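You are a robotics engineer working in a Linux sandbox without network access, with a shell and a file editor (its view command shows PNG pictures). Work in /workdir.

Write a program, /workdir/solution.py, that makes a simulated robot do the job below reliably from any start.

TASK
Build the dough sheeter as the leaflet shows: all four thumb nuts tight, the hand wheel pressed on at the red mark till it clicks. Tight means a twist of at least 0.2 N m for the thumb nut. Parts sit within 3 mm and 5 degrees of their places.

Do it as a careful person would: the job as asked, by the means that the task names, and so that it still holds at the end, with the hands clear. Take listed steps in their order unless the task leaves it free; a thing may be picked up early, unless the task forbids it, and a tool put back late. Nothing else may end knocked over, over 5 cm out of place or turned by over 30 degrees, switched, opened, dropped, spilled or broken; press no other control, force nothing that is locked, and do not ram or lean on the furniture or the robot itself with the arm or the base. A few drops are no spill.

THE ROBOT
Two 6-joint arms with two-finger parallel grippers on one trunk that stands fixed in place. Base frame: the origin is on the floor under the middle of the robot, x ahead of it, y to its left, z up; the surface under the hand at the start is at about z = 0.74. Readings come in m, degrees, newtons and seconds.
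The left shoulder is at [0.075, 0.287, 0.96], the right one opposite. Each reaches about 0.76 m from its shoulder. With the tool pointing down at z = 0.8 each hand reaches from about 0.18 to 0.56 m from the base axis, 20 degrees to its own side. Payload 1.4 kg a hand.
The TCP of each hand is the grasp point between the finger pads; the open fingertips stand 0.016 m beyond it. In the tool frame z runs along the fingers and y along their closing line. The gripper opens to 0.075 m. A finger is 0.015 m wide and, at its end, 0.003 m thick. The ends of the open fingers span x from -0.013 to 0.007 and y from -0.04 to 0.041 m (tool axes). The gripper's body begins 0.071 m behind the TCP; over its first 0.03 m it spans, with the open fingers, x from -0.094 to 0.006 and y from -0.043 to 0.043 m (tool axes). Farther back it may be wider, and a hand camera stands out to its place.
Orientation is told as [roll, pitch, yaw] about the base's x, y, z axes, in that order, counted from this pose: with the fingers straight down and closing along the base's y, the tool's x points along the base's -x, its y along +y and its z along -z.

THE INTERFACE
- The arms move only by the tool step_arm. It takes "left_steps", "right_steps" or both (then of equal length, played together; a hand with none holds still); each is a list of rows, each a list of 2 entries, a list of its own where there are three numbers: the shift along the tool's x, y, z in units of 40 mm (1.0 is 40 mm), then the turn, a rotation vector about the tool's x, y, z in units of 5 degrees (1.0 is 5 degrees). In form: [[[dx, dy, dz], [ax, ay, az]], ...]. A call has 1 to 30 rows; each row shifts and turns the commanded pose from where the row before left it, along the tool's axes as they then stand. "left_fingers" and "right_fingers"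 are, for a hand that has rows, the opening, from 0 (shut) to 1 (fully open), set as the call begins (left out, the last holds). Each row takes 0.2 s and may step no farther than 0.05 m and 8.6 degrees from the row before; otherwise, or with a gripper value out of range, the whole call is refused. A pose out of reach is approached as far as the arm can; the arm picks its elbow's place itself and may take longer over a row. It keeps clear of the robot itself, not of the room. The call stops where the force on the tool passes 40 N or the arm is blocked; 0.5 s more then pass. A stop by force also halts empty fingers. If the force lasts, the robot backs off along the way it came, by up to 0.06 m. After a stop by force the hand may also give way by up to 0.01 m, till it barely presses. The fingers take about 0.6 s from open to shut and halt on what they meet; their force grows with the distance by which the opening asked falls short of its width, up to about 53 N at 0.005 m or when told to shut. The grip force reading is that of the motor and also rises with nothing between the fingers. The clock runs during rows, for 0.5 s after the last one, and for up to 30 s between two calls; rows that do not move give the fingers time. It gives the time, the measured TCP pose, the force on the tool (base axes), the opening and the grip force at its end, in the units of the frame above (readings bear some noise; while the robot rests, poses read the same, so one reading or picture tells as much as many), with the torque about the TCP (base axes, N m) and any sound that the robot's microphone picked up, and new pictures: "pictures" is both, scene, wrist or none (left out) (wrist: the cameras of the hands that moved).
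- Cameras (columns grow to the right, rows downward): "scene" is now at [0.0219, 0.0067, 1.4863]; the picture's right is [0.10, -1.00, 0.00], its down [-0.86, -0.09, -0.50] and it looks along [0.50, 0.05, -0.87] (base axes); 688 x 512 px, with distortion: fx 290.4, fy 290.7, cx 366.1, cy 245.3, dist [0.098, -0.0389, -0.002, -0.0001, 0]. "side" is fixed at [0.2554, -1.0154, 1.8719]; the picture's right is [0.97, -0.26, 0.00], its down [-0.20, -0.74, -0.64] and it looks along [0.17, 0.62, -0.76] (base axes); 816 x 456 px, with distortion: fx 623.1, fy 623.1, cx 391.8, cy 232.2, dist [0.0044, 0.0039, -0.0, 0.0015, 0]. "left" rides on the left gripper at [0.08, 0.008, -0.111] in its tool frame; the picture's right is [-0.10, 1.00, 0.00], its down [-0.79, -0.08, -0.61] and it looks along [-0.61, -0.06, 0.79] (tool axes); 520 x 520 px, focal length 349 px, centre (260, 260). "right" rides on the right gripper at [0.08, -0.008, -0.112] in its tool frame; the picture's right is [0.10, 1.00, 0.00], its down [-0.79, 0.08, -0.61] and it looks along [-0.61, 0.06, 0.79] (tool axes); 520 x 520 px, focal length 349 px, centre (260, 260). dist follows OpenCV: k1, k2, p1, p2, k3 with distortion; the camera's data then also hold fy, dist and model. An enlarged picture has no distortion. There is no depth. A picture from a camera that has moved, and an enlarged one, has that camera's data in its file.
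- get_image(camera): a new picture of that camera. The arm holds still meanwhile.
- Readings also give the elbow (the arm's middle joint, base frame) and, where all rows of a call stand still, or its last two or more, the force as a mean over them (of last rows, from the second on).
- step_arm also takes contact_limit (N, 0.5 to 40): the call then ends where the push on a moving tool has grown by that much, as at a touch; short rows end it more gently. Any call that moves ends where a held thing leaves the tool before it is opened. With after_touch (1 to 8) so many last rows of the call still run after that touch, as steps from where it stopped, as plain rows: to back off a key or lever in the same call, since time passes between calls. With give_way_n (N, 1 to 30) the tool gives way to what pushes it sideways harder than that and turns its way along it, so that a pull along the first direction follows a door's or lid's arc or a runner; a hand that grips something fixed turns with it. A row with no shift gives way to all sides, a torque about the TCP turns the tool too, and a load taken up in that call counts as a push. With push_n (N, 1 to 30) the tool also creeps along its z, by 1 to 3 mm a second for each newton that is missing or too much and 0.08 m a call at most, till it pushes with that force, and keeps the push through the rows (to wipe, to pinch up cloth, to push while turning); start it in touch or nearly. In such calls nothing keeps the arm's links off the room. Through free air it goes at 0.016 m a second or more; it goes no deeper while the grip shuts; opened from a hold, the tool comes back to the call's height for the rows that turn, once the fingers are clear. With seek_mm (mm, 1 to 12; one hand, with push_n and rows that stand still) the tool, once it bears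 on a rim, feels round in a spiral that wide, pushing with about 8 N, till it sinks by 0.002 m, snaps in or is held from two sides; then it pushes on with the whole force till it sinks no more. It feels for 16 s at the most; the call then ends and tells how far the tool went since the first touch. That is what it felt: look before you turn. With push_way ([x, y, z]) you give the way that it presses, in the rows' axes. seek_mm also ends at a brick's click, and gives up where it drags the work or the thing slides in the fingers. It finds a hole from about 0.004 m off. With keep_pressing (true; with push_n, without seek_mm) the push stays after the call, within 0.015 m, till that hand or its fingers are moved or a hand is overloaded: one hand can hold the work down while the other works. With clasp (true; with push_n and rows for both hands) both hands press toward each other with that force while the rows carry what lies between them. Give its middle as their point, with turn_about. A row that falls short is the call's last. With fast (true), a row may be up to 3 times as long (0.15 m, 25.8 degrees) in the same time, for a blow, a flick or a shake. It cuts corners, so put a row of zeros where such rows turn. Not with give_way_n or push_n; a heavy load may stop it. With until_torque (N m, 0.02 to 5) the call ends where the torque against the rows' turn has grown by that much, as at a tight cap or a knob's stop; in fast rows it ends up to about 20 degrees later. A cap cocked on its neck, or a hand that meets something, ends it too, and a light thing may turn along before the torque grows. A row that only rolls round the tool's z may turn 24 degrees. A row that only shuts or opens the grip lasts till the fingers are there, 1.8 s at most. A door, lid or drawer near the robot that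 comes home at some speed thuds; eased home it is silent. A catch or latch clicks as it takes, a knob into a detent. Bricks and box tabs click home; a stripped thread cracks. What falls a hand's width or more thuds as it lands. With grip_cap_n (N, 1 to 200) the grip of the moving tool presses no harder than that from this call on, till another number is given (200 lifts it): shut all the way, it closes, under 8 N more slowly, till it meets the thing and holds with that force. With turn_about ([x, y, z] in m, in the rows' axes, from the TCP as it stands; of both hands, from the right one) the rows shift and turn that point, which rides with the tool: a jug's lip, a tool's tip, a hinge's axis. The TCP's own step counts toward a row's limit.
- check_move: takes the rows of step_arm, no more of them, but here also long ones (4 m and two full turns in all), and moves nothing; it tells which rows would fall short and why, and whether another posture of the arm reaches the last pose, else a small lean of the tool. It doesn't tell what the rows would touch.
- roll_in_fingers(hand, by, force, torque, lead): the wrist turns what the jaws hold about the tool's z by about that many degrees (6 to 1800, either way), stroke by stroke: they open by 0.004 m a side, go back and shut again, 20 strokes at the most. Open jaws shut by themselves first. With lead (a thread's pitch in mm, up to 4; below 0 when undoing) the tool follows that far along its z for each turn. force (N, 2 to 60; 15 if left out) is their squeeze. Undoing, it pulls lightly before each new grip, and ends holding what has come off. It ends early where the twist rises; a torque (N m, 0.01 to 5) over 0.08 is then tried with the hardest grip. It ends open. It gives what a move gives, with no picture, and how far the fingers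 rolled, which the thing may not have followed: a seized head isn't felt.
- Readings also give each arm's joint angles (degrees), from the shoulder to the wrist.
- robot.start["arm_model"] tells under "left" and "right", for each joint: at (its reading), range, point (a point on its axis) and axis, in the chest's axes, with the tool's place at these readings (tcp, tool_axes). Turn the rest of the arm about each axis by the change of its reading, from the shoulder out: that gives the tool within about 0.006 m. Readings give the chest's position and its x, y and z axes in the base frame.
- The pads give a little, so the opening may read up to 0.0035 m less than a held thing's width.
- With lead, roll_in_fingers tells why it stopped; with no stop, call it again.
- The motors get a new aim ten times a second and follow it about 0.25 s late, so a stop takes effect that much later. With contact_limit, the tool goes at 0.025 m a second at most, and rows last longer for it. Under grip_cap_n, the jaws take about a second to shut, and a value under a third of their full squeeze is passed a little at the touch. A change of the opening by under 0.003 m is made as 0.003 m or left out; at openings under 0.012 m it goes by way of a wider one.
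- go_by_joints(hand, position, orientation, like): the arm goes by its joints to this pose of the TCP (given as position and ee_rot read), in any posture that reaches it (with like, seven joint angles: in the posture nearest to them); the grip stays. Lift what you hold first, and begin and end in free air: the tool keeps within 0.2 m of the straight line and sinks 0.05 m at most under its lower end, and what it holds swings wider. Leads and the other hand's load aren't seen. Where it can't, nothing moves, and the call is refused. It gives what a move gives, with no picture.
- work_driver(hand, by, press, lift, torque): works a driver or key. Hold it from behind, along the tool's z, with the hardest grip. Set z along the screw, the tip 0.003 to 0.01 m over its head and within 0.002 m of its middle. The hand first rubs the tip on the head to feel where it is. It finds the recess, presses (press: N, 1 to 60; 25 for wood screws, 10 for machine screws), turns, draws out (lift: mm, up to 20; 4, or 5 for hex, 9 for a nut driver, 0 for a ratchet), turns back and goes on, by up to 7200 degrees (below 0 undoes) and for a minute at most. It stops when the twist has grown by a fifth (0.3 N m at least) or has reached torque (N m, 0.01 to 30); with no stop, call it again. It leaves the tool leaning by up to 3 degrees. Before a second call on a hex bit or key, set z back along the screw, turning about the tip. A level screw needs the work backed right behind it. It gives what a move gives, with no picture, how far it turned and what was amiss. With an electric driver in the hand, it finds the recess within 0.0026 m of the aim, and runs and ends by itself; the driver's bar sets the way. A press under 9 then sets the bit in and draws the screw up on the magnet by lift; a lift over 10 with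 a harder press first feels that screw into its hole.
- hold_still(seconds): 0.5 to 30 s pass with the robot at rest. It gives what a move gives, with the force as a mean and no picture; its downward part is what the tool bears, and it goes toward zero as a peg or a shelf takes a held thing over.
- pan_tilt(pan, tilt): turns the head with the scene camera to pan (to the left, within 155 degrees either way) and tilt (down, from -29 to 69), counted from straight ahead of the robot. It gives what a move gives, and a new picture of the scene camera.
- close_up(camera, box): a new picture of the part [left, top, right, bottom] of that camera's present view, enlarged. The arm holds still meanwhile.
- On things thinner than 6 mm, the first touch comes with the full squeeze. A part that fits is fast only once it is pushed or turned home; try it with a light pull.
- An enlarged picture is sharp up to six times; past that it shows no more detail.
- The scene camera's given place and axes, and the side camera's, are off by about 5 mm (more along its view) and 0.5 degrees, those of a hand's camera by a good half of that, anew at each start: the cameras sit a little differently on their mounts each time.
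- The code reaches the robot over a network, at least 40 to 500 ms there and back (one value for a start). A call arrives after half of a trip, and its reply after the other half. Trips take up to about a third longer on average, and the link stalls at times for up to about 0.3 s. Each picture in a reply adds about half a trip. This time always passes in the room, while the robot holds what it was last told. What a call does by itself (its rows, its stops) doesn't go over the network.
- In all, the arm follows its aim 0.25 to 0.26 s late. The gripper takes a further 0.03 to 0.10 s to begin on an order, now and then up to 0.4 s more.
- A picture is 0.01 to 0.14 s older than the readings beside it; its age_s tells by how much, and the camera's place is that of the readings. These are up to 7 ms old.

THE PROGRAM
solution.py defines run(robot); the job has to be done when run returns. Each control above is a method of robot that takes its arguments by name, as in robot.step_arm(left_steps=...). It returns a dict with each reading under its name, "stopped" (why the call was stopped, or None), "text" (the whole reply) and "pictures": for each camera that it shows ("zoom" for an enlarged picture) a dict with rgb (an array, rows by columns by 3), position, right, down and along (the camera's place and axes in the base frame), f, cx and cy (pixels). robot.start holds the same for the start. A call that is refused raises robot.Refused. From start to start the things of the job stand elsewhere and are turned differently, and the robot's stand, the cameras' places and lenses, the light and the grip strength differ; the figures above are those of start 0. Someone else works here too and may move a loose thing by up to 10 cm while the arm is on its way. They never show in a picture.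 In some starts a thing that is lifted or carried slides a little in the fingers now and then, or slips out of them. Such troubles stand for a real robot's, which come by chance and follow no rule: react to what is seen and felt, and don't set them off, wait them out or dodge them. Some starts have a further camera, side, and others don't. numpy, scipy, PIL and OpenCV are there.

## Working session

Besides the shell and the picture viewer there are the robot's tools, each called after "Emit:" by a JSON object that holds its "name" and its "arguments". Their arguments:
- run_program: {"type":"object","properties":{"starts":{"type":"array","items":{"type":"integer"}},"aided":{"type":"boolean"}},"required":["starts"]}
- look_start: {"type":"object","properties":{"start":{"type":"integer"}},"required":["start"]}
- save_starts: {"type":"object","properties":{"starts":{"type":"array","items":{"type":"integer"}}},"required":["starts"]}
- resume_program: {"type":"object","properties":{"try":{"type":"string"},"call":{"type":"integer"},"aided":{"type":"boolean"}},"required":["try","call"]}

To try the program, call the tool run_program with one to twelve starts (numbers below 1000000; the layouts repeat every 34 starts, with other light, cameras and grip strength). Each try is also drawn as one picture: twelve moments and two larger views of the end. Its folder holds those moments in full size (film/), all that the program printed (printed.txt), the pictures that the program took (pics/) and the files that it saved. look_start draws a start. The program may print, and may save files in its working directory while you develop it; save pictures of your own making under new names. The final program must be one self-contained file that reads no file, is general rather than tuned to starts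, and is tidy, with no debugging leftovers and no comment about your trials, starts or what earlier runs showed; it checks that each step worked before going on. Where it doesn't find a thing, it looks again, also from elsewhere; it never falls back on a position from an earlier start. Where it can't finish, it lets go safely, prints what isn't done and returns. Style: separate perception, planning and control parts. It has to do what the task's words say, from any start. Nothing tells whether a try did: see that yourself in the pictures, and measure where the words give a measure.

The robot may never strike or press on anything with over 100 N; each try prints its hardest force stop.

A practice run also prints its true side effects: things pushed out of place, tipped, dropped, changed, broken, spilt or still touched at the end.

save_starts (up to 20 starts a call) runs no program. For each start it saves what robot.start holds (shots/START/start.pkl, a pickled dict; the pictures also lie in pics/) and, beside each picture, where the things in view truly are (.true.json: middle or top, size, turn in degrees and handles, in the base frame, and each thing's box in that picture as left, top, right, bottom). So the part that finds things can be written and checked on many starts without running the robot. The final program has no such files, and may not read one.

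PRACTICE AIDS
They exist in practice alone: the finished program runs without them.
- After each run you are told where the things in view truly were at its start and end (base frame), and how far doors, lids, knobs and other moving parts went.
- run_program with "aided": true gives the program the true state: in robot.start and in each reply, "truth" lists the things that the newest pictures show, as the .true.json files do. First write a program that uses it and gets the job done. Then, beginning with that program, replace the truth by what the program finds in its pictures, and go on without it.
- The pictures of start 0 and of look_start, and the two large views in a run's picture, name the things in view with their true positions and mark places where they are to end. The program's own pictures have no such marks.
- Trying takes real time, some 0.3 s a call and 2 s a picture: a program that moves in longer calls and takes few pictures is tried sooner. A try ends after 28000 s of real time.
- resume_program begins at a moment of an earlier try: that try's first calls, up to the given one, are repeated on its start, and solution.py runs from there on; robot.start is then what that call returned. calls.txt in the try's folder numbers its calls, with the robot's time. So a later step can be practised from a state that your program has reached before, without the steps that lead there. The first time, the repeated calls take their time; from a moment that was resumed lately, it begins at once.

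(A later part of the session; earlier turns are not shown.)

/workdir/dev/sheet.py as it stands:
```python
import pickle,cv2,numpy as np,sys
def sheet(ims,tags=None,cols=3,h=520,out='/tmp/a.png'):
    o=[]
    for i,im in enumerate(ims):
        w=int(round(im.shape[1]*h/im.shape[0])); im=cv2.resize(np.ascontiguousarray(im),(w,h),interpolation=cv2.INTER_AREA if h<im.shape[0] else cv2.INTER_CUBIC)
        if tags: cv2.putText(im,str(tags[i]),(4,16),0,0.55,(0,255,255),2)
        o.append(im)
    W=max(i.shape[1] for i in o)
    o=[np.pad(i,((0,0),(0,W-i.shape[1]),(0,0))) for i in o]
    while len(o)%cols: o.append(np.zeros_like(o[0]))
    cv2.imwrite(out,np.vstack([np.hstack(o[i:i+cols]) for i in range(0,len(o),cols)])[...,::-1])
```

```bash
cd /workdir; cat dev/build.py; cat dev/main_dev.py; cat dev/harness.py; cat dev/core.py
```

```text
import glob
open('/workdir/solution.py','w').write(''.join(open(f).read() for f in sorted(glob.glob('/workdir/src/*.py'))))
import sys
sys.path.insert(0,'/workdir/dev')
from harness import *
def run(robot):
    w=Job(robot); w.prepare()
    pickle.dump((w.world.outline,[(p.kind,p.pose) for p in w.world.parts]),open('world.pkl','wb'))
    play(w)
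import os
os.environ['OMP_NUM_THREADS']=os.environ['OPENBLAS_NUM_THREADS']='1'
from core import *
import core, traceback
cv2.setNumThreads(1)
LOG=open('log.txt','a',buffering=1); N=dict(calls=0,looks=0)
TRUTH=[]
def log(*a): print(*a,file=LOG)
def f(v,k=1,n=1): return '['+' '.join('%.*f'%(n,x*k) for x in np.ravel(v))+']'
def tw(t): return f(t[:3],1e3)+f(t[3:],1/DEG)
SEEN={}
def watch(T):
    for name in {t['name'] for t in T}:
        new=[t for t in T if t['name']==name]; old=SEEN.setdefault(name,[]); left=list(range(len(old))); rest=[]
        for t in new:
            k=min(left,key=lambda k:np.linalg.norm(np.subtract(old[k]['centre'],t['centre'])),default=None)
            if k is not None and np.linalg.norm(np.subtract(old[k]['centre'],t['centre']))<0.0025: left.remove(k)
            else: rest.append(t)
        for t in rest:
            k=min(left,key=lambda k:np.linalg.norm(np.subtract(old[k]['centre'],t['centre'])),default=None)
            if k is None or len(old)<KIT.get(KIND.get(name),1): old.append(t); continue
            left.remove(k); w=N.get('job'); held=w and any(a.part and a.part.kind==KIND.get(name) for a in w.arms.values())
            if not held: log('   MOVED',name,f(old[k]['centre'],1e3,0),'->',f(t['centre'],1e3,0),'yaw',old[k]['yaw'],t['yaw'],'tilt',t.get('tilt'))
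            old[k]=t
_call=Link.call
def call(self,control,**a):
    t0=time.time()
    try: r=_call(self,control,**a)
    except Setback as e: log('REFUSED',e); raise
    N['calls']+=1
    if r.get('truth') and control=='get_image': TRUTH[:]=r['truth']
    if r.get('truth') and control=='close_up':
        for t in r['truth']: TRUTH[:]=[u for u in TRUTH if u['name']!=t['name'] or np.linalg.norm(np.subtract(u['centre'],t['centre']))>0.004]+[t]
    if r.get('truth'): watch(r['truth'])
    if control not in('get_image','close_up','pan_tilt'):
        h=a.get('hand') or ('right' if 'right_steps' in a else 'left'); o=' '.join('%s=%s'%('f' if 'fingers' in k else k,round(v*75,1) if 'fingers' in k else v) for k,v in a.items() if 'steps' not in k and v is not None and k!='push_way')
        log('  #%d %.0fs(%.0f) %s n%d'%(N['calls'],r['time_s'],time.time()-t0,h[0],len(a.get(h+'_steps',()))),f(r[h+'_position'],1e3),f(r[h+'_ee_rot']),'F',f(r[h+'_wrist_force'],1,0),'T',f(r[h+'_torque'],1,2),'w%.1f g%.0f'%(r[h+'_gripper_width']*1e3,r[h+'_grasp_force']),o or '',r['stopped'] or '',
            {k:v for k,v in r.items() if not k.startswith(('left_','right_','chest','head','stopped','left joints','right joints')) and k not in('stopped','text','time_s','pictures','truth')} or '')
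        open('texts.txt','a').write('#%d %s\n'%(N['calls'],r['text']))
    return r
Link.call=call
_glide=Arm.glide
def glide(self,pose,*a,**k):
    t0=twist_between(self.pose,pose); r=_glide(self,pose,*a,**k); log('     glide',tw(t0),'left',tw(twist_between(self.pose,pose))); return r
Arm.glide=glide
_look=Workshop.look
def look(self,arm,focus=None,*a,**k):
    N['job']=self; p0=arm.pose; g0=arm.grip; f0=focus.pose if focus else None
    v=_look(self,arm,focus,*a,**k); N['looks']+=1
    s='  look%d %s ok%d tool%s'%(N['looks'],arm.hand[0],N.pop('learnt',0),tw(twist_between(p0,arm.pose)))
    if arm.part: s+=' grip%.2f%s'%(v.shares[arm.part],tw(twist_between(g0,arm.grip)))
    if focus: s+=' focus%.2f%s'%(v.shares.get(focus,-1),tw(twist_between(f0,focus.pose)))
    P=arm.part or focus or N.get('last')
    if P is not None and TRUTH and not isinstance(P,dict):
        c=carry(arm.pose@arm.grip if arm.part else P.pose,(P.shape.low+P.shape.high)/2)
        T=[t for t in TRUTH if KIND.get(t['name'])==P.kind]
        if T: t=min(T,key=lambda t:np.linalg.norm(t['centre']-c)); s+=' EST-TRUE%s ray%s'%(f(c-t['centre'],1e3),f(unit(c-v.pose[:3,3]),1,2))+(' tilt%s'%t['tilt'] if t.get('tilt') else '')
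    N['last']=P
    if P is not None and not arm.part and not focus: s+=' last%.2f'%v.shares.get(P,-1)
    s+=' B%.2f'%v.base_share
    log(s,'low:',' '.join('%s%.2f'%(p.kind[:3],x) for p,x in v.shares.items() if x<0.5))
    B=[p.body for p in self.world.standing()]; H=[(arm.part.shape,v.pose@inverse(arm.eye.mount)@arm.grip)] if arm.part else []
    im=draw(v,B,H); im=draw(v,H,(),im=im,col=(255,0,255)) if H else im
    os.makedirs('ov',exist_ok=True); cv2.imwrite('ov/%03d.jpg'%N['looks'],im[...,::-1])
    if N.get('second'):
        u=N.pop('second'); im=draw(u,B,H); im=draw(u,H,B,im=im,col=(255,0,255)); im[cv2.resize(u.blind.astype(np.uint8),None,fx=2,fy=2)>0]//=2; cv2.imwrite('ov/h%03d.jpg'%N['looks'],im[...,::-1])
    return v
Workshop.look=look
_hv=Workshop.head_view
def hv(self,p,half):
    v=_hv(self,p,half)
    if half<0.25: N['second']=v
    return v
Workshop.head_view=hv
_lt=Hunt.look_through
def lt(self,survey):
    t0=time.time(); N['hunts']=N.get('hunts',0)+1
    if len(self.surveys)==0: self.tag=N['hunts']; self.hints=[g.pose for g in self.guesses]
    _lt(self,survey)
    T=[t for t in TRUTH if KIND.get(t['name'])==self.kind]
    def near(g):
        if not T: return ''
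        c=self.middle(g.pose); t=min(T,key=lambda t:np.linalg.norm(t['centre']-c)); return ' EST-TRUE%s tilt%s'%(f(c-t['centre'],1e3),t.get('tilt'))
    log('  HUNT%d %s views%d %.0fs found%d'%(self.tag,self.kind,len(self.surveys),time.time()-t0,self.found()))
    for g in self.guesses[:3]: log('     %s%.0f'%('*' if g is self.lead() else ' ',g.score),f(g.shares,1,2),f(self.middle(g.pose),1e3,0),'up',f(g.pose[2,:3],1,2),near(g))
    pickle.dump(dict(kind=self.kind,last=self.last,known=[([k for k in SHAPES if SHAPES[k] is s][0],p) for s,p in self.known],hints=self.hints,outline=survey.outline,truth=T,
        surveys=[[dict(jpg=cv2.imencode('.png',v.rgb)[1],f=v.f,centre=v.centre,pose=v.pose,blind=np.packbits(v.blind)) for v in s.views] for s in self.surveys]),open('hunt%02d.pkl'%self.tag,'wb'))
Hunt.look_through=lt
_learn=ArmModel.learn
def learn(self,q,expected,seen,cov):
    w=N['job']; a=w.arms[self.hand]
    if not N.get('byhead'):
      with open('looks.pkl','ab') as fh: pickle.dump((self.hand,q,expected,seen,cov,a.part.kind if a.part else None,a.eye.mount,self.chain(q).tool,N['looks']+1),fh)
    _learn(self,q,expected,seen,cov); N['learnt']=N.get('learnt',0)+1
ArmModel.learn=learn
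_lb=HandEye.locate_by
def lb(self,view,second,body,others):
    p0=view.pose; N['byhead']=1; pivot=frame(body[1][:3,3]); ray=unit((pivot-second.pose)[:3,3])
    free=fit_edges([second],[body],others,pivot,[.003]*3+[.015]*3,spreads=(8,4,2,1.3)); d=(free.motion@pivot-pivot)[:3,3]
    _lb(self,view,second,body,others); N['byhead']=0; m=view.pose@inverse(p0)
    log('     head',tw(twist_between(pivot,m@pivot)),'free',f(d,1e3),'along %.1f'%(d@ray*1e3),'share %.2f'%second.share([(body[0],free.motion@body[1])],others),'hand B%.2f'%view.base_share,'c%.1f'%(self.model.errors[23]*1e3))
HandEye.locate_by=lb
def traced(name):
    C=Workshop if hasattr(Workshop,name) else Job; fn=getattr(C,name)
    def g(self,*a,**k):
        log(name.upper(),*[x.hand if isinstance(x,Arm) else x.kind+f(x.at,1e3,0) if isinstance(x,Part) else x.name if isinstance(x,Seat) else 'cost%.1f drop%.0f final%d grasp%s'%(x.cost,x.drop*1e3,x.final,f(x.grasp.pose[:3,3],1e3,0)+f(x.grasp.pose[:3,2],1,2)) if isinstance(x,Leg) else 'pull %s cost%.1f %dN way%s z%s'%(x.hand,x.cost,x.press,f(x.way,1e3,0),f(x.start[:3,2],1,2)) if isinstance(x,Pull) else '' for x in a])
        try: return fn(self,*a,**k)
        except Setback as e: log('SETBACK in',name,e); raise
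        except Exception as e: log('SETBACK EXC',traceback.format_exc()); raise
    setattr(C,name,g)
for n in ('take','put_down','lower_onto','complete','calibrate','drag','screw_down','press_on','withdraw','survey','hunt','check_seated','free','peck_around','ease','lay_aside'):
    if hasattr(Job,n): traced(n)
def save(w,tag):
    st=dict(outline=w.world.outline,parts=[(p.kind,p.pose,p.state) for p in w.world.parts],N={k:v for k,v in N.items() if k not in('last','job','second')},head=w.head,
        arms={h:(a.model.errors,a.model.covariance,a.eye.told,a.eye.mount,a.calibrated,w.world.parts.index(a.part) if a.part else None,a.grip) for h,a in w.arms.items()},legs={h:a.leg and (tuple(a.leg._replace(grasp=tuple(a.leg.grasp)))) for h,a in w.arms.items()})
    st['head']=(w.head.whole.__dict__,w.head.error); pickle.dump(st,open('ck_%s.pkl'%tag,'wb')); log('CHECKPOINT',tag,'call',N['calls'])
def load(robot,path):
    st=pickle.load(open(path,'rb')); N.update(st['N'])
    s0=pickle.load(open('/workdir/shots/0/start.pkl','rb'))
    class R0: start=s0
    w=Job(R0); w.link.robot=robot
    w.link.reading=robot.start if 'left_position' in robot.start else None
    if w.link.reading is None: w.link.call('hold_still',seconds=0.5)
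    w.world.outline=st['outline']; w.head.whole=View.__new__(View); w.head.whole.__dict__,w.head.error=st['head']
    for k,p,s in st['parts']: w.world.add(k,p).state=s
    for h,a in w.arms.items():
        a.model.errors,a.model.covariance,a.eye.told,a.eye.mount,a.calibrated,i,a.grip=st['arms'][h]; a.part=None if i is None else w.world.parts[i]
        if len(a.model.errors)==23: a.model.errors=np.r_[a.model.errors,0]; a.model.covariance=block_diag(a.model.covariance,0.003**2)
        l=st.get('legs',{}).get(h)
        if l: a.leg=Leg(*l); a.leg=a.leg._replace(grasp=Grasp(*a.leg.grasp))
    return w
def snap(w,name,at=None,half=0.16):
    whole=View(w.link.call('get_image',camera='scene')['pictures']['scene']); at=w.world.base.at+[0,0,.05] if at is None else at
    hf=half*whole.f/0.8*whole.size/whole.size[0]*1.3; m=whole.project(at)
    z=w.link.call('close_up',camera='scene',box=[int(v) for v in np.r_[m-hf,m+hf]])['pictures']['zoom']; cv2.imwrite(name+'.jpg',z['rgb'][...,::-1])

_survey=Workshop.survey
def survey(self,*a):
    _survey(self,*a); log('WORLD missing',self.world.unseen(),[(p.kind[:3],p.state[0],f(p.at,1e3,0)) for p in self.world.parts if p.state!='mounted'])
Workshop.survey=survey
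def play(w,first=0,last=18):
    t0=time.time()
    for i,st in list(enumerate(leaflet_steps()))[first:last]:
        save(w,i)
        if not w.complete(st): print('FAILED',i,st.name); break
    else: save(w,i+1); print('ALL DONE')
    try: w.withdraw()
    except Setback as e: print('withdraw',e)
    snap(w,'end'); print('calls',N['calls'],'real %.0f s'%(time.time()-t0))
import sys,os,pickle,time
sys.path[:0]=['/workdir/src','/workdir/dev']
import glob
exec(compile(''.join(open(f).read() for f in sorted(glob.glob('/workdir/src/*.py'))),'/workdir/dev/_all.py','exec'))
open('/workdir/dev/_all.py','w').write(''.join(open(f).read() for f in sorted(glob.glob('/workdir/src/*.py'))))
from sheet import sheet
np.set_printoptions(precision=4,suppress=True,linewidth=170)
def draw(view,bodies,others=(),k=2,im=None,col=(0,255,0)):
    if im is None: im=cv2.resize(view.rgb,None,fx=k,fy=k,interpolation=cv2.INTER_CUBIC)
    p,t,_=view.visible_edges(bodies,others,most=5000)
    for u in view.project(p): cv2.circle(im,tuple(np.rint(((u+0.5)*k-0.5)*16).astype(int).tolist()),12,col,-1,cv2.LINE_AA,4)
    return im
import json
KIND={'sheeter base':'base','bearing block':'block','gap spacer':'spacer','clamp bar':'clamp','dough board':'board','plain roller':'plain','drive roller':'drive','roller guard':'guard','thumb nut':'nut','hand wheel':'wheel'}
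def truth(s):
    th={}
    for f in glob.glob(f'/workdir/shots/{s}/pics/*.true.json'):
        for t in json.load(open(f))['things']: th[(t['name'],tuple(t['centre']))]=t
    out=[]
    for (n,c),t in sorted(th.items()):
        k=KIND[n]; a=(t['yaw']+(0 if k in('board','guard') else 90))*DEG
        p=flat(c[0],c[1],a,0.766 if k in('plain','drive') else 0.74)
        if k=='drive': p=p@frame((-0.0145,0,0))
        out.append((k,p))
    return out
```

Emit:
{"name": "run_program", "arguments": {"starts": [5,18,2,1], "aided": true}}

```text
start 5: the program ran to its end; ended at 2053 s after 1095 calls; force stops 0; side effects: none; picture: runs/034_start5/film.png
truly, at the start (base frame, m): sheeter base middle [0.512, 0.187, 0.804], turned -91.0 degrees; bearing block middle [0.351, -0.066, 0.758], turned -13.0 degrees; bearing block middle [0.385, -0.302, 0.758], turned -124.0 degrees; bearing block middle [0.391, -0.186, 0.758], turned -101.0 degrees; bearing block middle [0.375, -0.235, 0.758], turned -88.0 degrees; gap spacer middle [0.518, -0.179, 0.744], turned -135.0 degrees; clamp bar middle [0.485, -0.086, 0.748], turned 81.0 degrees; dough board middle [0.65, 0.235, 0.749], turned -90.0 degrees; gap spacer middle [0.758, -0.133, 0.744], turned 9.0 degrees; clamp bar middle [0.498, -0.014, 0.748], turned -78.0 degrees; dough board middle [0.656, 0.029, 0.749], turned -85.0 degrees; plain roller middle [0.508, 0.456, 0.766], turned -91.0 degrees; drive roller middle [0.522, 0.378, 0.766], turned -91.0 degrees; roller guard middle [0.537, 0.634, 0.754], turned 15.0 degrees; thumb nut middle [0.36, 0.273, 0.747], turned -5.0 degrees; thumb nut middle [0.379, 0.218, 0.747], turned 22.0 degrees
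truly, at the end (base frame, m): sheeter base middle [0.512, 0.187, 0.804], turned -91.0 degrees; bearing block middle [0.515, 0.292, 0.77], turned 89.0 degrees; bearing block middle [0.51, 0.083, 0.814], turned -91.0 degrees; bearing block middle [0.511, 0.082, 0.77], turned -91.0 degrees; bearing block middle [0.515, 0.293, 0.814], turned 89.0 degrees; gap spacer middle [0.515, 0.292, 0.792], turned 88.0 degrees; clamp bar middle [0.514, 0.293, 0.84], turned 89.0 degrees; dough board middle [0.569, 0.186, 0.801], turned -91.0 degrees; gap spacer middle [0.511, 0.083, 0.792], turned -91.0 degrees; clamp bar middle [0.51, 0.082, 0.84], turned -91.0 degrees; dough board middle [0.456, 0.189, 0.801], turned -91.0 degrees; plain roller middle [0.513, 0.188, 0.78], turned 179.0 degrees; drive roller middle [0.513, 0.175, 0.824], turned 179.0 degrees; roller guard middle [0.513, 0.186, 0.862], turned -91.0 degrees; thumb nut middle [0.482, 0.083, 0.859], turned -43.0 degrees; thumb nut middle [0.486, 0.293, 0.859], turned -12.0 degrees
lower bearing block at the red mark: the part slipped out of the fingers
gap spacer away from the red mark: the part slipped out of the fingers
thumb nut 1: stopped in row 7 (left hand): the held thing left the tool; the commanded pose is now the measured one
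thumb nut 2: the part slipped out of the fingers
thumb nut 3: the fingers miss the nut
thumb nut 3: the fingers miss the nut
hand wheel: the part slipped out of the fingers
ALL DONE
calls 1095 real 5300 s

start 18: the program ran to its end; ended at 891 s after 551 calls; force stops 0; side effects: none; picture: runs/034_start18/film.png
truly, at the start (base frame, m): sheeter base middle [0.546, 0.074, 0.804], turned -89.0 degrees; bearing block middle [0.404, -0.095, 0.758], turned 147.0 degrees; bearing block middle [0.422, -0.2, 0.758], turned 17.0 degrees; bearing block middle [0.401, -0.316, 0.758], turned -31.0 degrees; bearing block middle [0.495, -0.349, 0.758], turned -163.0 degrees; gap spacer middle [0.537, -0.13, 0.744], turned 148.0 degrees; clamp bar middle [0.464, -0.441, 0.748], turned 83.0 degrees; dough board middle [0.697, 0.142, 0.749], turned -86.0 degrees; gap spacer middle [0.515, -0.269, 0.744], turned 80.0 degrees; clamp bar middle [0.641, -0.349, 0.748], turned -177.0 degrees; dough board middle [0.714, -0.06, 0.749], turned 84.0 degrees; plain roller middle [0.55, 0.344, 0.766], turned -90.0 degrees; drive roller middle [0.564, 0.266, 0.766], turned -90.0 degrees; roller guard middle [0.565, 0.47, 0.754], turned -24.0 degrees; thumb nut middle [0.386, 0.196, 0.747], turned 94.0 degrees; thumb nut middle [0.384, 0.103, 0.747], turned 166.0 degrees
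truly, at the end (base frame, m): sheeter base middle [0.546, 0.074, 0.804], turned -89.0 degrees; bearing block middle [0.545, 0.179, 0.814], turned -89.0 degrees; bearing block middle [0.545, 0.179, 0.77], turned 91.0 degrees; bearing block middle [0.549, -0.031, 0.77], turned -89.0 degrees; bearing block middle [0.549, -0.031, 0.814], turned -89.0 degrees; gap spacer middle [0.545, 0.178, 0.792], turned 91.0 degrees; clamp bar middle [0.544, 0.179, 0.84], turned 90.0 degrees; dough board middle [0.603, 0.076, 0.801], turned -89.0 degrees; gap spacer middle [0.549, -0.031, 0.792], turned 91.0 degrees; clamp bar middle [0.549, -0.031, 0.84], turned -89.0 degrees; dough board middle [0.491, 0.073, 0.801], turned 91.0 degrees; plain roller middle [0.547, 0.075, 0.78], turned -179.0 degrees; drive roller middle [0.548, 0.06, 0.824], turned -179.0 degrees; roller guard middle [0.565, 0.47, 0.754], turned -24.0 degrees; thumb nut middle [0.386, 0.196, 0.747], turned 94.0 degrees; thumb nut middle [0.384, 0.103, 0.747], turned 166.0 degrees
near dough board: the part slipped out of the fingers
roller guard: no hand gets at the seat
roller guard: no hand gets at the seat
roller guard: no hand gets at the seat
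roller guard: no hand gets at the seat
roller guard: no hand gets at the seat
roller guard: no hand gets at the seat
roller guard: no hand gets at the seat
roller guard: no hand gets at the seat
FAILED 12 roller guard
calls 551 real 2032 s

start 2: the program ran to its end; ended at 1705 s after 811 calls; force stops 0; side effects: none; picture: runs/034_start2/film.png
truly, at the start (base frame, m): sheeter base middle [0.45, 0.22, 0.804], turned -90.0 degrees; bearing block middle [0.51, -0.25, 0.758], turned -121.0 degrees; bearing block middle [0.312, 0.003, 0.758], turned 152.0 degrees; bearing block middle [0.428, -0.325, 0.758], turned -170.0 degrees; bearing block middle [0.3, -0.097, 0.758], turned -28.0 degrees; gap spacer middle [0.731, -0.036, 0.744], turned -169.0 degrees; clamp bar middle [0.411, 0.05, 0.748], turned -97.0 degrees; dough board middle [0.61, 0.23, 0.749], turned 82.0 degrees; gap spacer middle [0.433, -0.052, 0.744], turned -30.0 degrees; clamp bar middle [0.387, -0.161, 0.748], turned -2.0 degrees; dough board middle [0.57, 0.02, 0.749], turned -173.0 degrees; plain roller middle [0.452, 0.493, 0.766], turned -88.0 degrees; drive roller middle [0.47, 0.415, 0.766], turned -88.0 degrees; roller guard middle [0.506, 0.622, 0.754], turned -178.0 degrees; thumb nut middle [0.308, 0.354, 0.747], turned 72.0 degrees; thumb nut middle [0.292, 0.278, 0.747], turned -129.0 degrees
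truly, at the end (base frame, m): sheeter base middle [0.45, 0.22, 0.804], turned -90.0 degrees; bearing block middle [0.45, 0.326, 0.814], turned 90.0 degrees; bearing block middle [0.451, 0.325, 0.77], turned -90.0 degrees; bearing block middle [0.45, 0.115, 0.814], turned -90.0 degrees; bearing block middle [0.45, 0.115, 0.77], turned 90.0 degrees; gap spacer middle [0.45, 0.115, 0.792], turned 90.0 degrees; clamp bar middle [0.45, 0.115, 0.84], turned -90.0 degrees; dough board middle [0.394, 0.221, 0.801], turned -90.0 degrees; gap spacer middle [0.45, 0.325, 0.792], turned -90.0 degrees; clamp bar middle [0.45, 0.325, 0.84], turned 90.0 degrees; dough board middle [0.506, 0.221, 0.801], turned 90.0 degrees; plain roller middle [0.451, 0.222, 0.78], turned 180.0 degrees; drive roller middle [0.45, 0.207, 0.824], turned -180.0 degrees; roller guard middle [0.451, 0.221, 0.862], turned 90.0 degrees; thumb nut middle [0.422, 0.115, 0.859], turned -5.0 degrees; thumb nut middle [0.478, 0.325, 0.859], turned 126.0 degrees
gap spacer at the red mark: a pose is out of reach
ALL DONE
calls 811 real 4097 s

start 1: the program ran to its end; ended at 3668 s after 1466 calls; force stops 0; side effects: none; picture: runs/034_start1/film.png
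truly, at the start (base frame, m): sheeter base middle [0.45, 0.12, 0.804], turned -90.0 degrees; bearing block middle [0.31, -0.035, 0.758], turned -28.0 degrees; bearing block middle [0.428, -0.349, 0.758], turned 9.0 degrees; bearing block middle [0.348, -0.217, 0.758], turned 101.0 degrees; bearing block middle [0.484, -0.049, 0.758], turned -85.0 degrees; gap spacer middle [0.479, -0.109, 0.744], turned -71.0 degrees; clamp bar middle [0.463, -0.195, 0.748], turned -64.0 degrees; dough board middle [0.604, 0.2, 0.749], turned -98.0 degrees; gap spacer middle [0.526, -0.323, 0.744], turned -53.0 degrees; clamp bar middle [0.354, -0.342, 0.748], turned 61.0 degrees; dough board middle [0.602, -0.063, 0.749], turned -86.0 degrees; plain roller middle [0.475, 0.441, 0.766], turned -88.0 degrees; drive roller middle [0.492, 0.364, 0.766], turned -88.0 degrees; roller guard middle [0.498, 0.59, 0.754], turned 156.0 degrees; thumb nut middle [0.328, 0.288, 0.747], turned -71.0 degrees; thumb nut middle [0.32, 0.095, 0.747], turned 163.0 degrees
truly, at the end (base frame, m): sheeter base middle [0.45, 0.12, 0.804], turned -90.0 degrees; bearing block middle [0.45, 0.225, 0.77], turned 90.0 degrees; bearing block middle [0.45, 0.015, 0.814], turned 90.0 degrees; bearing block middle [0.45, 0.015, 0.77], turned 90.0 degrees; bearing block middle [0.45, 0.225, 0.814], turned -90.0 degrees; gap spacer middle [0.45, 0.225, 0.792], turned -90.0 degrees; clamp bar middle [0.45, 0.225, 0.84], turned -90.0 degrees; dough board middle [0.505, 0.119, 0.801], turned -90.0 degrees; gap spacer middle [0.45, 0.015, 0.792], turned -90.0 degrees; clamp bar middle [0.45, 0.015, 0.84], turned 90.0 degrees; dough board middle [0.393, 0.12, 0.801], turned -90.0 degrees; plain roller middle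 [0.45, 0.119, 0.78], turned -180.0 degrees; drive roller middle [0.449, 0.105, 0.824], turned -180.0 degrees; roller guard middle [0.449, 0.12, 0.862], turned 90.0 degrees; thumb nut middle [0.422, 0.015, 0.859], turned -84.0 degrees; thumb nut middle [0.422, 0.225, 0.859], turned -97.0 degrees
thumb nut 1: the part slipped out of the fingers
hand wheel: the part slipped out of the fingers
hand wheel: the part is not to be seen
hand wheel: the part is not to be seen
hand wheel: the part is not to be seen
FAILED 17 hand wheel
calls 1466 real 8306 s
```

```bash
cd /workdir; awk 'NR%8==1' /tmp/mon.txt | cut -c1-200; for s in 18 1; do echo == $s; grep -n -E "SETBACK|MOVED|HUNT|COMPLETE|DRAG|FREE|PECK|EASE|LAY|PUT" runs/034_start$s/log.txt | cut -c1-170; done
```

```text
== 18
6:COMPLETE lower bearing block away from the red mark
47:   MOVED bearing block [545 179 791] -> [545 179 770] yaw 91.0 91.0 tilt 0
53:COMPLETE lower bearing block at the red mark
95:   MOVED bearing block [549 -31 796] -> [549 -31 770] yaw -89.0 -89.0 tilt 0
101:COMPLETE plain roller
156:COMPLETE far dough board
169:PUT_DOWN left 
209:   MOVED dough board [601 76 805] -> [603 76 801] yaw -89.0 -89.0 tilt 0
215:COMPLETE near dough board
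235:PUT_DOWN right 
263:HUNT board[635 -156 784]  near dough board
264:  HUNT1 board views1 9s found0
270:  HUNT1 board views2 11s found1
283:   MOVED dough board [635 -152 749] -> [632 -152 749] yaw 45.0 43.0 tilt 0
326:   MOVED dough board [490 73 805] -> [491 73 801] yaw 91.0 91.0 tilt 0
332:COMPLETE gap spacer away from the red mark
347:PUT_DOWN right 
393:   MOVED gap spacer [545 178 809] -> [545 178 792] yaw 91.0 91.0 tilt 0
399:COMPLETE gap spacer at the red mark
444:   MOVED gap spacer [548 -31 810] -> [548 -31 792] yaw 91.0 91.0 tilt 0
450:COMPLETE upper bearing block away from the red mark
490:COMPLETE upper bearing block at the red mark
535:COMPLETE drive roller
582:COMPLETE clamp bar away from the red mark
601:PUT_DOWN right 
640:   MOVED clamp bar [543 179 853] -> [544 179 840] yaw 91.0 90.0 tilt 0
646:COMPLETE clamp bar at the red mark
647:FREE clamp[641 -353 740] clamp bar at the red mark
648:DRAG clamp[641 -353 740] pull right cost-0.9 3N way[-20 2 0] z[0.76 -0.07 -0.64]
658:   MOVED clamp bar [641 -349 748] -> [645 -349 751] yaw -177.0 -177.0 tilt 19
660:   MOVED clamp bar [645 -349 751] -> [634 -349 748] yaw -177.0 -177.0 tilt 0
662:   MOVED clamp bar [634 -349 748] -> [624 -349 748] yaw -177.0 -176.0 tilt 0
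668:FREE clamp[623 -354 740] clamp bar at the red mark
669:DRAG clamp[623 -354 740] pull right cost-1.0 3N way[-20 2 0] z[0.69 -0.07 -0.72]
682:   MOVED clamp bar [624 -349 748] -> [627 -349 752] yaw -176.0 -176.0 tilt 20
684:   MOVED clamp bar [627 -349 752] -> [617 -348 748] yaw -176.0 -176.0 tilt 0
686:   MOVED clamp bar [617 -348 748] -> [605 -347 748] yaw -176.0 -176.0 tilt 0
692:FREE clamp[604 -352 740] clamp bar at the red mark
693:DRAG clamp[604 -352 740] pull right cost-1.1 3N way[-20 2 0] z[0.26 -0.02 -0.97]
708:   MOVED clamp bar [605 -347 748] -> [595 -346 748] yaw -176.0 -179.0 tilt 0
757:   MOVED clamp bar [548 -31 853] -> [549 -31 840] yaw -89.0 -89.0 tilt 0
763:COMPLETE roller guard
== 1
6:COMPLETE lower bearing block away from the red mark
49:   MOVED bearing block [450 225 791] -> [450 225 770] yaw 90.0 90.0 tilt 0
55:COMPLETE lower bearing block at the red mark
65:   MOVED bearing block [348 -217 758] -> [351 -192 758] yaw 101.0 105.0 tilt 0
67:   MOVED bearing block [351 -192 758] -> [354 -172 758] yaw 105.0 105.0 tilt 0
70:   MOVED bearing block [354 -172 758] -> [360 -135 758] yaw 105.0 104.0 tilt 0
102:   MOVED bearing block [450 15 802] -> [450 15 770] yaw 90.0 90.0 tilt 0
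108:COMPLETE plain roller
169:COMPLETE far dough board
182:PUT_DOWN left 
190:   MOVED dough board [591 237 752] -> [590 237 749] yaw -68.0 -68.0 tilt 0
234:   MOVED dough board [506 119 804] -> [505 119 801] yaw -90.0 -90.0 tilt 0
240:COMPLETE near dough board
259:PUT_DOWN right 
324:PECK_AROUND right  
342:COMPLETE gap spacer away from the red mark
359:PUT_DOWN right 
407:   MOVED gap spacer [450 225 809] -> [450 225 792] yaw -90.0 -90.0 tilt 0
413:COMPLETE gap spacer at the red mark
457:   MOVED gap spacer [450 15 809] -> [450 15 792] yaw -90.0 -90.0 tilt 0
463:COMPLETE upper bearing block away from the red mark
502:COMPLETE upper bearing block at the red mark
540:COMPLETE drive roller
601:COMPLETE clamp bar away from the red mark
618:PUT_DOWN right 
659:   MOVED clamp bar [450 225 855] -> [450 225 840] yaw -90.0 -90.0 tilt 0
665:COMPLETE clamp bar at the red mark
698:   MOVED clamp bar [451 16 854] -> [450 15 840] yaw 90.0 90.0 tilt 0
704:COMPLETE roller guard
760:COMPLETE thumb nut 1
776:HUNT nut[293 181 783]  thumb nut 1
777:  HUNT1 nut views1 1s found0
784:  HUNT1 nut views2 4s found1
823:PECK_AROUND left  
894:COMPLETE thumb nut 2
955:   MOVED thumb nut [422 15 867] -> [422 15 864] yaw -56.0 -131.0 tilt 0
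964:   MOVED thumb nut [422 15 864] -> [422 15 861] yaw -131.0 155.0 tilt 0
988:COMPLETE thumb nut 3
1080:COMPLETE thumb nut 4
1114:PECK_AROUND left  
1139:   MOVED thumb nut [422 225 868] -> [422 225 865] yaw -61.0 -95.0 tilt 0
1150:   MOVED thumb nut [422 225 865] -> [422 225 862] yaw -95.0 -10.0 tilt 0
1159:   MOVED thumb nut [422 225 862] -> [422 225 859] yaw -10.0 -75.0 tilt 0
1178:COMPLETE hand wheel
1198:SETBACK in press_on the part slipped out of the fingers
1204:HUNT wheel[461 -45 868]  hand wheel
1205:  HUNT3 wheel views1 4s found0
1212:  HUNT3 wheel views2 12s found1
1217:FREE wheel[458 -147 769] hand wheel
1218:DRAG wheel[458 -147 769] pull right cost4.0 3N way[30 -5 0] z[0.24 0.09 -0.97]
1234:HUNT wheel[483 -157 769]  
1235:  HUNT5 wheel views1 3s found0
1241:  HUNT5 wheel views2 12s found1
1246:FREE wheel[496 -148 769] hand wheel
1247:DRAG wheel[496 -148 769] pull right cost3.9 3N way[-19 -7 0] z[0.24 0.08 -0.97]
1261:HUNT wheel[485 -158 769]  
1262:  HUNT7 wheel views1 4s found0
1268:  HUNT7 wheel views2 18s found1
1273:FREE wheel[486 -161 769] hand wheel
1274:DRAG wheel[486 -161 769] pull right cost3.8 3N way[19 6 0] z[0.25 0.08 -0.97]
1289:HUNT wheel[505 -157 768]  
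1290:  HUNT9 wheel views1 5s found0
1296:  HUNT9 wheel views2 16s found1
1301:FREE wheel[497 -163 769] hand wheel
1302:DRAG wheel[497 -163 769] pull right cost3.8 3N way[-19 -6 0] z[0.25 0.08 -0.97]
1320:HUNT wheel[478 -168 769]  
1321:  HUNT11 wheel views1 5s found0
1328:  HUNT11 wheel views2 19s found1
1333:FREE wheel[474 -170 769] hand wheel
1334:DRAG wheel[474 -170 769] pull right cost3.8 3N way[19 6 0] z[0.25 0.08 -0.97]
1353:HUNT wheel[493 -164 769]  
1354:  HUNT13 wheel views1 4s found0
1360:  HUNT13 wheel views2 15s found1
1365:FREE wheel[471 -173 769] hand wheel
1366:DRAG wheel[471 -173 769] pull right cost3.8 3N way[19 6 0] z[0.25 0.08 -0.97]
1380:HUNT wheel[490 -167 769]  
1381:  HUNT15 wheel views1 6s found0
1387:  HUNT15 wheel views2 16s found1
1392:FREE wheel[479 -174 769] hand wheel
1393:DRAG wheel[479 -174 769] pull right cost3.8 3N way[-19 -6 0] z[0.25 0.07 -0.97]
1407:HUNT wheel[461 -181 769]  
1408:  HUNT17 wheel views1 4s found0
1415:  HUNT17 wheel views2 17s found1
1420:FREE wheel[457 -179 769] hand wheel
1421:DRAG wheel[457 -179 769] pull right cost3.8 3N way[19 6 0] z[0.25 0.08 -0.97]
1440:HUNT wheel[476 -174 769]  
1441:  HUNT19 wheel views1 4s found0
1447:  HUNT19 wheel views2 15s found1
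1452:FREE wheel[467 -180 769] hand wheel
1453:DRAG wheel[467 -180 769] pull right cost3.8 3N way[19 6 0] z[0.25 0.07 -0.97]
1468:HUNT wheel[487 -175 769]  
1469:  HUNT21 wheel views1 4s found0
1475:  HUNT21 wheel views2 25s found1
1480:FREE wheel[473 -180 769] hand wheel
1481:DRAG wheel[473 -180 769] pull right cost3.8 3N way[19 6 0] z[0.25 0.07 -0.97]
1497:HUNT wheel[492 -175 769]  
1498:  HUNT23 wheel views1 6s found0
1504:  HUNT23 wheel views2 23s found1
1509:FREE wheel[480 -180 769] hand wheel
1510:DRAG wheel[480 -180 769] pull right cost3.8 3N way[-19 -6 0] z[0.67 0.19 -0.72]
1530:HUNT wheel[460 -185 769]  
1531:  HUNT25 wheel views1 7s found0
1537:  HUNT25 wheel views2 15s found1
1542:FREE wheel[452 -187 769] hand wheel
1543:DRAG wheel[452 -187 769] pull right cost3.8 3N way[19 6 0] z[0.25 0.07 -0.97]
1561:HUNT wheel[471 -181 768]  
1562:  HUNT27 wheel views1 6s found0
1568:  HUNT27 wheel views2 25s found1
1573:FREE wheel[456 -187 769] hand wheel
1574:DRAG wheel[456 -187 769] pull right cost3.8 3N way[19 5 0] z[0.25 0.07 -0.97]
1593:HUNT wheel[475 -182 769]  
1594:  HUNT29 wheel views1 7s found0
1600:  HUNT29 wheel views2 17s found1
1605:FREE wheel[462 -188 769] hand wheel
1606:DRAG wheel[462 -188 769] pull right cost3.8 3N way[-19 -5 0] z[0.74 0.21 -0.64]
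1622:HUNT wheel[444 -195 769]  
1623:  HUNT31 wheel views1 5s found0
1629:  HUNT31 wheel views2 16s found1
1634:FREE wheel[435 -194 769] hand wheel
1635:DRAG wheel[435 -194 769] pull right cost3.8 3N way[19 5 0] z[0.25 0.07 -0.97]
1653:HUNT wheel[455 -190 769]  
1654:  HUNT33 wheel views1 6s found0
1660:  HUNT33 wheel views2 14s found1
1665:FREE wheel[448 -193 769] hand wheel
1666:DRAG wheel[448 -193 769] pull right cost3.9 3N way[-20 -0 0] z[0.55 0.15 -0.82]
1685:HUNT wheel[432 -200 768]  
1686:  HUNT35 wheel views1 11s found0
1693:  HUNT35 wheel views2 29s found1
1698:FREE wheel[427 -190 769] hand wheel
1699:DRAG wheel[427 -190 769] pull right cost3.9 3N way[19 6 0] z[0.25 0.07 -0.97]
1716:HUNT wheel[442 -192 769]  
1717:  HUNT37 wheel views1 8s found0
1724:  HUNT37 wheel views2 22s found1
1729:FREE wheel[439 -195 769] hand wheel
1730:DRAG wheel[439 -195 769] pull right cost3.7 3N way[19 5 0] z[0.25 0.07 -0.97]
1749:HUNT wheel[458 -190 769]  
1750:  HUNT39 wheel views1 6s found0
1756:  HUNT39 wheel views2 28s found1
1761:FREE wheel[449 -193 769] hand wheel
1762:DRAG wheel[449 -193 769] pull right cost3.8 3N way[-19 -5 0] z[0.55 0.15 -0.82]
1776:HUNT wheel[430 -199 768]  
1777:  HUNT41 wheel views1 7s found0
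1783:  HUNT41 wheel views2 23s found1
1788:FREE wheel[422 -201 767] hand wheel
1789:DRAG wheel[422 -201 767] pull right cost3.9 3N way[19 5 0] z[0.25 0.07 -0.97]
1808:HUNT wheel[443 -195 768]  
1809:  HUNT43 wheel views1 7s found0
1815:  HUNT43 wheel views2 19s found1
1820:FREE wheel[423 -203 769] hand wheel
1821:DRAG wheel[423 -203 769] pull right cost3.8 3N way[19 5 0] z[0.25 0.07 -0.97]
1840:HUNT wheel[442 -201 769]  
1841:  HUNT45 wheel views1 7s found0
1847:  HUNT45 wheel views2 18s found1
1852:FREE wheel[418 -204 767] hand wheel
1853:DRAG wheel[418 -204 767] pull right cost3.8 3N way[19 5 0] z[0.25 0.07 -0.97]
1867:HUNT wheel[436 -198 768]  
1868:  HUNT47 wheel views1 9s found0
1874:  HUNT47 wheel views2 21s found1
1879:FREE wheel[424 -203 767] hand wheel
1880:DRAG wheel[424 -203 767] pull right cost3.8 3N way[19 5 0] z[0.25 0.07 -0.97]
1898:HUNT wheel[444 -198 768]  
1899:  HUNT49 wheel views1 8s found0
1905:  HUNT49 wheel views2 21s found1
1910:FREE wheel[423 -203 767] hand wheel
1911:DRAG wheel[423 -203 767] pull right cost3.9 3N way[-19 -5 0] z[0.25 0.07 -0.97]
1926:HUNT wheel[406 -211 770]  
1927:  HUNT51 wheel views1 7s found0
1934:  HUNT51 wheel views2 18s found1
1939:FREE wheel[400 -204 768] hand wheel
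1940:DRAG wheel[400 -204 768] pull left cost3.8 3N way[11 -17 0] z[0.14 -0.21 -0.97]
1962:HUNT wheel[411 -222 768]  
1963:  HUNT53 wheel views1 6s found0
1970:  HUNT53 wheel views2 14s found1
1975:FREE wheel[405 -206 766] hand wheel
1976:DRAG wheel[405 -206 766] pull left cost3.8 3N way[11 -17 0] z[0.15 -0.21 -0.97]
1998:HUNT wheel[415 -224 767]  
1999:  HUNT55 wheel views1 7s found0
2005:  HUNT55 wheel views2 16s found0
2013:  HUNT55 wheel views3 17s found0
2019:  HUNT55 wheel views4 7s found0
2025:  HUNT55 wheel views5 10s found0
2034:  HUNT55 wheel views6 10s found0
2042:  HUNT55 wheel views7 34s found0
2052:HUNT wheel[415 -224 767]  hand wheel
2053:  HUNT62 wheel views1 20s found0
2059:  HUNT62 wheel views2 19s found0
2067:  HUNT62 wheel views3 27s found0
2073:  HUNT62 wheel views4 6s found0
2079:  HUNT62 wheel views5 6s found0
2088:  HUNT62 wheel views6 6s found0
2096:  HUNT62 wheel views7 29s found0
2106:HUNT wheel[415 -224 767]  hand wheel
2107:  HUNT69 wheel views1 29s found0
2113:  HUNT69 wheel views2 25s found0
2119:  HUNT69 wheel views3 26s found0
2126:  HUNT69 wheel views4 1s found0
2132:  HUNT69 wheel views5 3s found0
2141:  HUNT69 wheel views6 33s found0
2149:  HUNT69 wheel views7 34s found0awk: fatal: cannot open file `/tmp/mon.txt' for reading: No such file or directory
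```

```bash
cd /workdir; sed -n 1178,1250p runs/034_start1/log.txt | cut -c1-210; ls runs/034_start1 | head -80; pgrep -a mon.sh
```

```text
COMPLETE hand wheel
  #812 1313s(5) l n17 [70.5 499.3 1000.2] [0.1 -0.8 86.7] F [0 0 1] T [-0.01 0.02 -0.01] w36.5 g0   
TAKE right wheel[651 -226 740] cost2.0 drop0 final1 grasp[-2 -4 30][0.31 0.53 -0.79]
  #813 1318s(9) r n25 [634.4 -221.7 833.3] [-4.8 -36.8 -24.7] F [0 1 1] T [0.01 0.03 -0.01] w40.9 g0 f=41.0  
  look206 r ok1 tool[-1.0 -0.0 -2.5][-0.0 0.3 -0.0] focus0.68[-0.2 -0.1 0.1][-0.0 0.0 -0.4] B0.00 low: 
  #815 1322s(5) r n7 [637.3 -218.3 785.2] [-4.2 -37.2 -25.5] F [2 -0 -1] T [-0.04 0.00 0.02] w40.9 g0   
     glide [1.7 2.1 -49.7][0.1 -0.6 -0.5] left [-1.2 -0.9 -2.1][-0.2 -0.0 -0.1]
  look207 r ok1 tool[-0.2 -0.5 -0.6][-0.0 0.1 -0.1] focus0.65[-0.5 0.9 0.0][-0.0 -0.0 0.4] B0.00 low: 
  #817 1324s(3) r n5 [636.1 -218.2 767.3] [-4.2 -37.7 -25.5] F [-1 -1 0] T [0.04 0.00 -0.01] w40.9 g0   
     glide [-1.5 0.4 -17.5][-0.2 -0.1 0.4] left [-0.3 0.5 0.2][0.0 0.4 0.4]
  #818 1325s(1) r n1 [636.2 -218.5 767.0] [-4.5 -37.3 -25.0] F [-2 -0 0] T [0.03 -0.02 0.00] w40.9 g0   
     glide [-0.3 0.5 0.2][0.0 0.4 0.4] left [-0.5 0.7 0.5][0.1 -0.1 0.0]
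  #819 1326s(1) r n1 [636.6 -217.7 767.7] [-4.4 -37.4 -25.0] F [-2 -0 1] T [0.03 0.00 -0.02] w40.9 g0   
     glide [-0.5 0.7 0.5][0.1 -0.1 0.0] left [-0.9 -0.1 -0.2][0.1 0.1 -0.0]
  #820 1327s(2) r n1 [636.1 -218.3 766.5] [-4.4 -37.4 -25.0] F [0 -0 -1] T [-0.01 -0.02 0.01] w26.7 g52 f=0.0  
  #821 1329s(5) r n7 [634.6 -217.9 813.5] [-4.8 -37.0 -24.7] F [-1 0 -2] T [0.03 0.00 0.00] w26.7 g51   
     glide [0.0 0.0 50.0][0.0 0.0 0.0] left [1.2 -0.9 2.8][0.1 -0.5 -0.1]
  look208 r ok0 tool[0.0 0.0 0.0][0.0 0.0 0.0] grip0.56[-0.4 0.0 -0.2][0.0 0.0 0.1] B0.00 low: 
PRESS_ON right hand wheel cost2.0 drop0 final1 grasp[-2 -4 30][0.31 0.53 -0.79]
  #823 1336s(21) r n30 [452.2 -66.0 862.9] [-23.8 45.6 -106.9] F [1 1 -1] T [0.00 0.00 0.00] w0.0 g30  stopped in row 30 (right hand): the held thing left the tool; the commanded pose is now the measured one 
SETBACK in press_on the part slipped out of the fingers
WITHDRAW
  #824 1338s(4) r n7 [452.2 -66.1 911.9] [-23.8 45.6 -106.8] F [1 -0 -0] T [-0.02 0.00 0.00] w0.0 g30   
     glide [0.0 0.0 50.0][0.0 0.0 0.0] left [-0.2 -0.3 1.0][0.0 0.0 -0.1]
  #825 1343s(6) r n22 [71.1 -499.0 1001.8] [0.1 -0.9 -87.1] F [-0 -1 1] T [-0.01 0.01 0.03] w0.0 g30   
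SURVEY hand wheel
HUNT wheel[461 -45 868]  hand wheel
  HUNT3 wheel views1 4s found0
     *116 [0.71] [445 -142 754] up [0.29 -0.01 -0.96] 
      86 [0.65] [445 -141 754] up [0.28 -0.08 -0.96] 
      15 [0.67] [446 -143 754] up [-0.07 0.28 -0.96] 
  #834 1356s(10) r n30 [437.4 -170.0 866.7] [1.9 2.5 94.5] F [-0 -1 -0] T [-0.02 -0.01 -0.03] w75.1 g0 f=75.0  
  #835 1357s(2) r n2 [432.1 -143.2 860.0] [2.1 2.8 100.7] F [0 -0 0] T [0.00 0.03 0.01] w75.1 g0 f=75.0  
  look209 r ok1 tool[0.1 0.2 0.2][0.0 -0.0 -0.0] last-1.00 B0.91 low: 
  HUNT3 wheel views2 12s found1
     *335 [0.80 0.85] [449 -143 749] up [0.35 -0.01 -0.94] 
      195 [0.56 0.77] [450 -143 749] up [0.32 -0.09 -0.94] 
      182 [0.56 0.69] [460 -149 778] up [-0.15 -0.30 0.94] 
WORLD missing {} [('lea', 'l', '[708 208 733]'), ('bas', 'l', '[462 117 740]'), ('whe', 'l', '[458 -147 769]'), ('cra', 'l', '[488 399 740]')]
FREE wheel[458 -147 769] hand wheel
DRAG wheel[458 -147 769] pull right cost4.0 3N way[30 -5 0] z[0.24 0.09 -0.97]
  #837 1384s(24) r n30 [389.6 -103.3 838.4] [11.9 -1.8 -73.5] F [0 2 -0] T [0.01 0.01 -0.01] w0.0 g40 f=0.0  
  look210 r ok1 tool[0.1 -0.2 -0.0][-0.1 -0.0 -0.0] focus0.77[-0.1 0.5 -0.3][-0.5 0.2 -0.8] B0.66 low: pla0.41
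  #839 1386s(5) r n7 [390.3 -101.9 789.0] [12.3 -1.6 -74.7] F [-0 -0 0] T [-0.03 0.05 -0.04] w0.0 g39   
     glide [0.2 0.4 -52.5][-0.2 -0.1 -1.1] left [-0.4 -0.3 -3.2][-0.5 0.2 0.0]
  look211 r ok1 tool[-0.4 -0.3 -0.5][-0.1 0.1 -0.1] focus0.61[0.1 -0.2 0.1][-1.0 0.5 0.2] B0.62 low: 
  #841 1389s(4) r n5 [390.3 -102.4 769.1] [11.2 -3.1 -74.8] F [0 -0 0] T [-0.01 0.03 0.01] w0.0 g39   
     glide [0.0 -0.2 -18.9][-1.5 0.6 0.3] left [-0.1 0.4 1.4][0.2 -0.1 0.5]
  #842 1390s(1) r n1 [390.3 -102.1 770.0] [11.2 -3.1 -74.3] F [-0 -1 -0] T [0.02 -0.05 -0.02] w0.0 g39   
     glide [-0.1 0.4 1.4][0.2 -0.1 0.5] left [-0.1 0.1 0.5][0.2 -0.1 -0.0]
  #843 1392s(4) r n8 [390.3 -103.0 759.8] [11.1 -3.1 -74.3] F [1 1 0] T [0.04 -0.01 0.02] w0.0 g39 push_n=3  
  #844 1396s(8) r n17 [420.6 -108.4 750.6] [10.6 -2.6 -74.0] F [-1 -0 0] T [-0.01 0.00 0.02] w0.0 g39 push_n=3  
  #845 1398s(3) r n7 [424.2 -108.6 799.0] [11.3 -2.8 -74.3] F [-0 -0 -1] T [-0.01 0.03 -0.02] w0.0 g40   
     glide [0.0 0.0 50.0][0.0 0.0 0.0] left [-3.7 -0.5 1.6][-0.0 0.7 0.3]
SURVEY
  #846 1403s(7) r n22 [69.1 -501.2 1002.9] [-0.2 -1.4 -86.8] F [0 0 -0] T [0.02 0.03 -0.01] w0.0 g40   
HUNT wheel[483 -157 769]  
  HUNT5 wheel views1 3s found0
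     *140 [0.78] [489 -147 748] up [0.35 -0.05 -0.94] 
      46 [0.64] [483 -146 754] up [-0.01 0.29 -0.96] 
      -22 [0.62] [484 -144 755] up [-0.12 -0.27 -0.96] 
  #855 1415s(14) r n29 [481.3 -145.6 858.9] [1.1 2.9 80.5] F [-3 -0 -0] T [-0.04 0.05 -0.02] w75.1 g0 f=75.0  
  look212 r ok1 tool[0.1 0.6 0.3][0.1 -0.1 0.1] last-1.00 B0.90 low: pla0.35
  HUNT5 wheel views2 12s found1
     *311 [0.78 0.82] [487 -146 749] up [0.35 -0.05 -0.93] 
      200 [0.65 0.71] [488 -146 749] up [0.20 -0.29 -0.93] 
      -104 [0.72 0.79] [489 -148 748] up [-0.13 0.32 -0.94] 
WORLD missing {} [('lea', 'l', '[708 208 733]'), ('bas', 'l', '[462 117 740]'), ('whe', 'l', '[496 -148 769]'), ('cra', 'l', '[488 399 740]')]
FREE wheel[496 -148 769] hand wheel
DRAG wheel[496 -148 769] pull right cost3.9 3N way[-19 -7 0] z[0.24 0.08 -0.97]
  #857 1442s(34) r n27 [474.9 -182.8 845.3] [11.4 -1.4 -75.5] F [-2 -1 0] T [0.01 -0.02 -0.04] w0.0 g37 f=0.0  
  look213 r ok1 tool[-0.4 -0.4 -0.3][-0.1 0.1 -0.0] focus0.84[0.2 0.4 -0.0][0.4 -0.1 0.2] B0.00 low: 
  #859 1444s(3) r n7 [477.9 -183.3 795.4] [12.0 -1.0 -76.0] F [0 0 0] T [0.01 0.00 -0.04] w0.0 g37   
calls.txt
ck_0.pkl
ck_1.pkl
ck_10.pkl
ck_11.pkl
ck_12.pkl
ck_13.pkl
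ck_14.pkl
ck_15.pkl
ck_16.pkl
ck_17.pkl
ck_2.pkl
ck_3.pkl
ck_4.pkl
ck_5.pkl
ck_6.pkl
ck_7.pkl
ck_8.pkl
ck_9.pkl
end.jpg
film
film.png
hunt01.pkl
hunt03.pkl
hunt05.pkl
hunt07.pkl
hunt09.pkl
hunt11.pkl
hunt13.pkl
hunt15.pkl
hunt17.pkl
hunt19.pkl
hunt21.pkl
hunt23.pkl
hunt25.pkl
hunt27.pkl
hunt29.pkl
hunt31.pkl
hunt33.pkl
hunt35.pkl
hunt37.pkl
hunt39.pkl
hunt41.pkl
hunt43.pkl
hunt45.pkl
hunt47.pkl
hunt49.pkl
hunt51.pkl
hunt53.pkl
hunt55.pkl
hunt62.pkl
hunt69.pkl
log.txt
looks.pkl
ov
pics
printed.txt
solution.py
texts.txt
world.pkl
```

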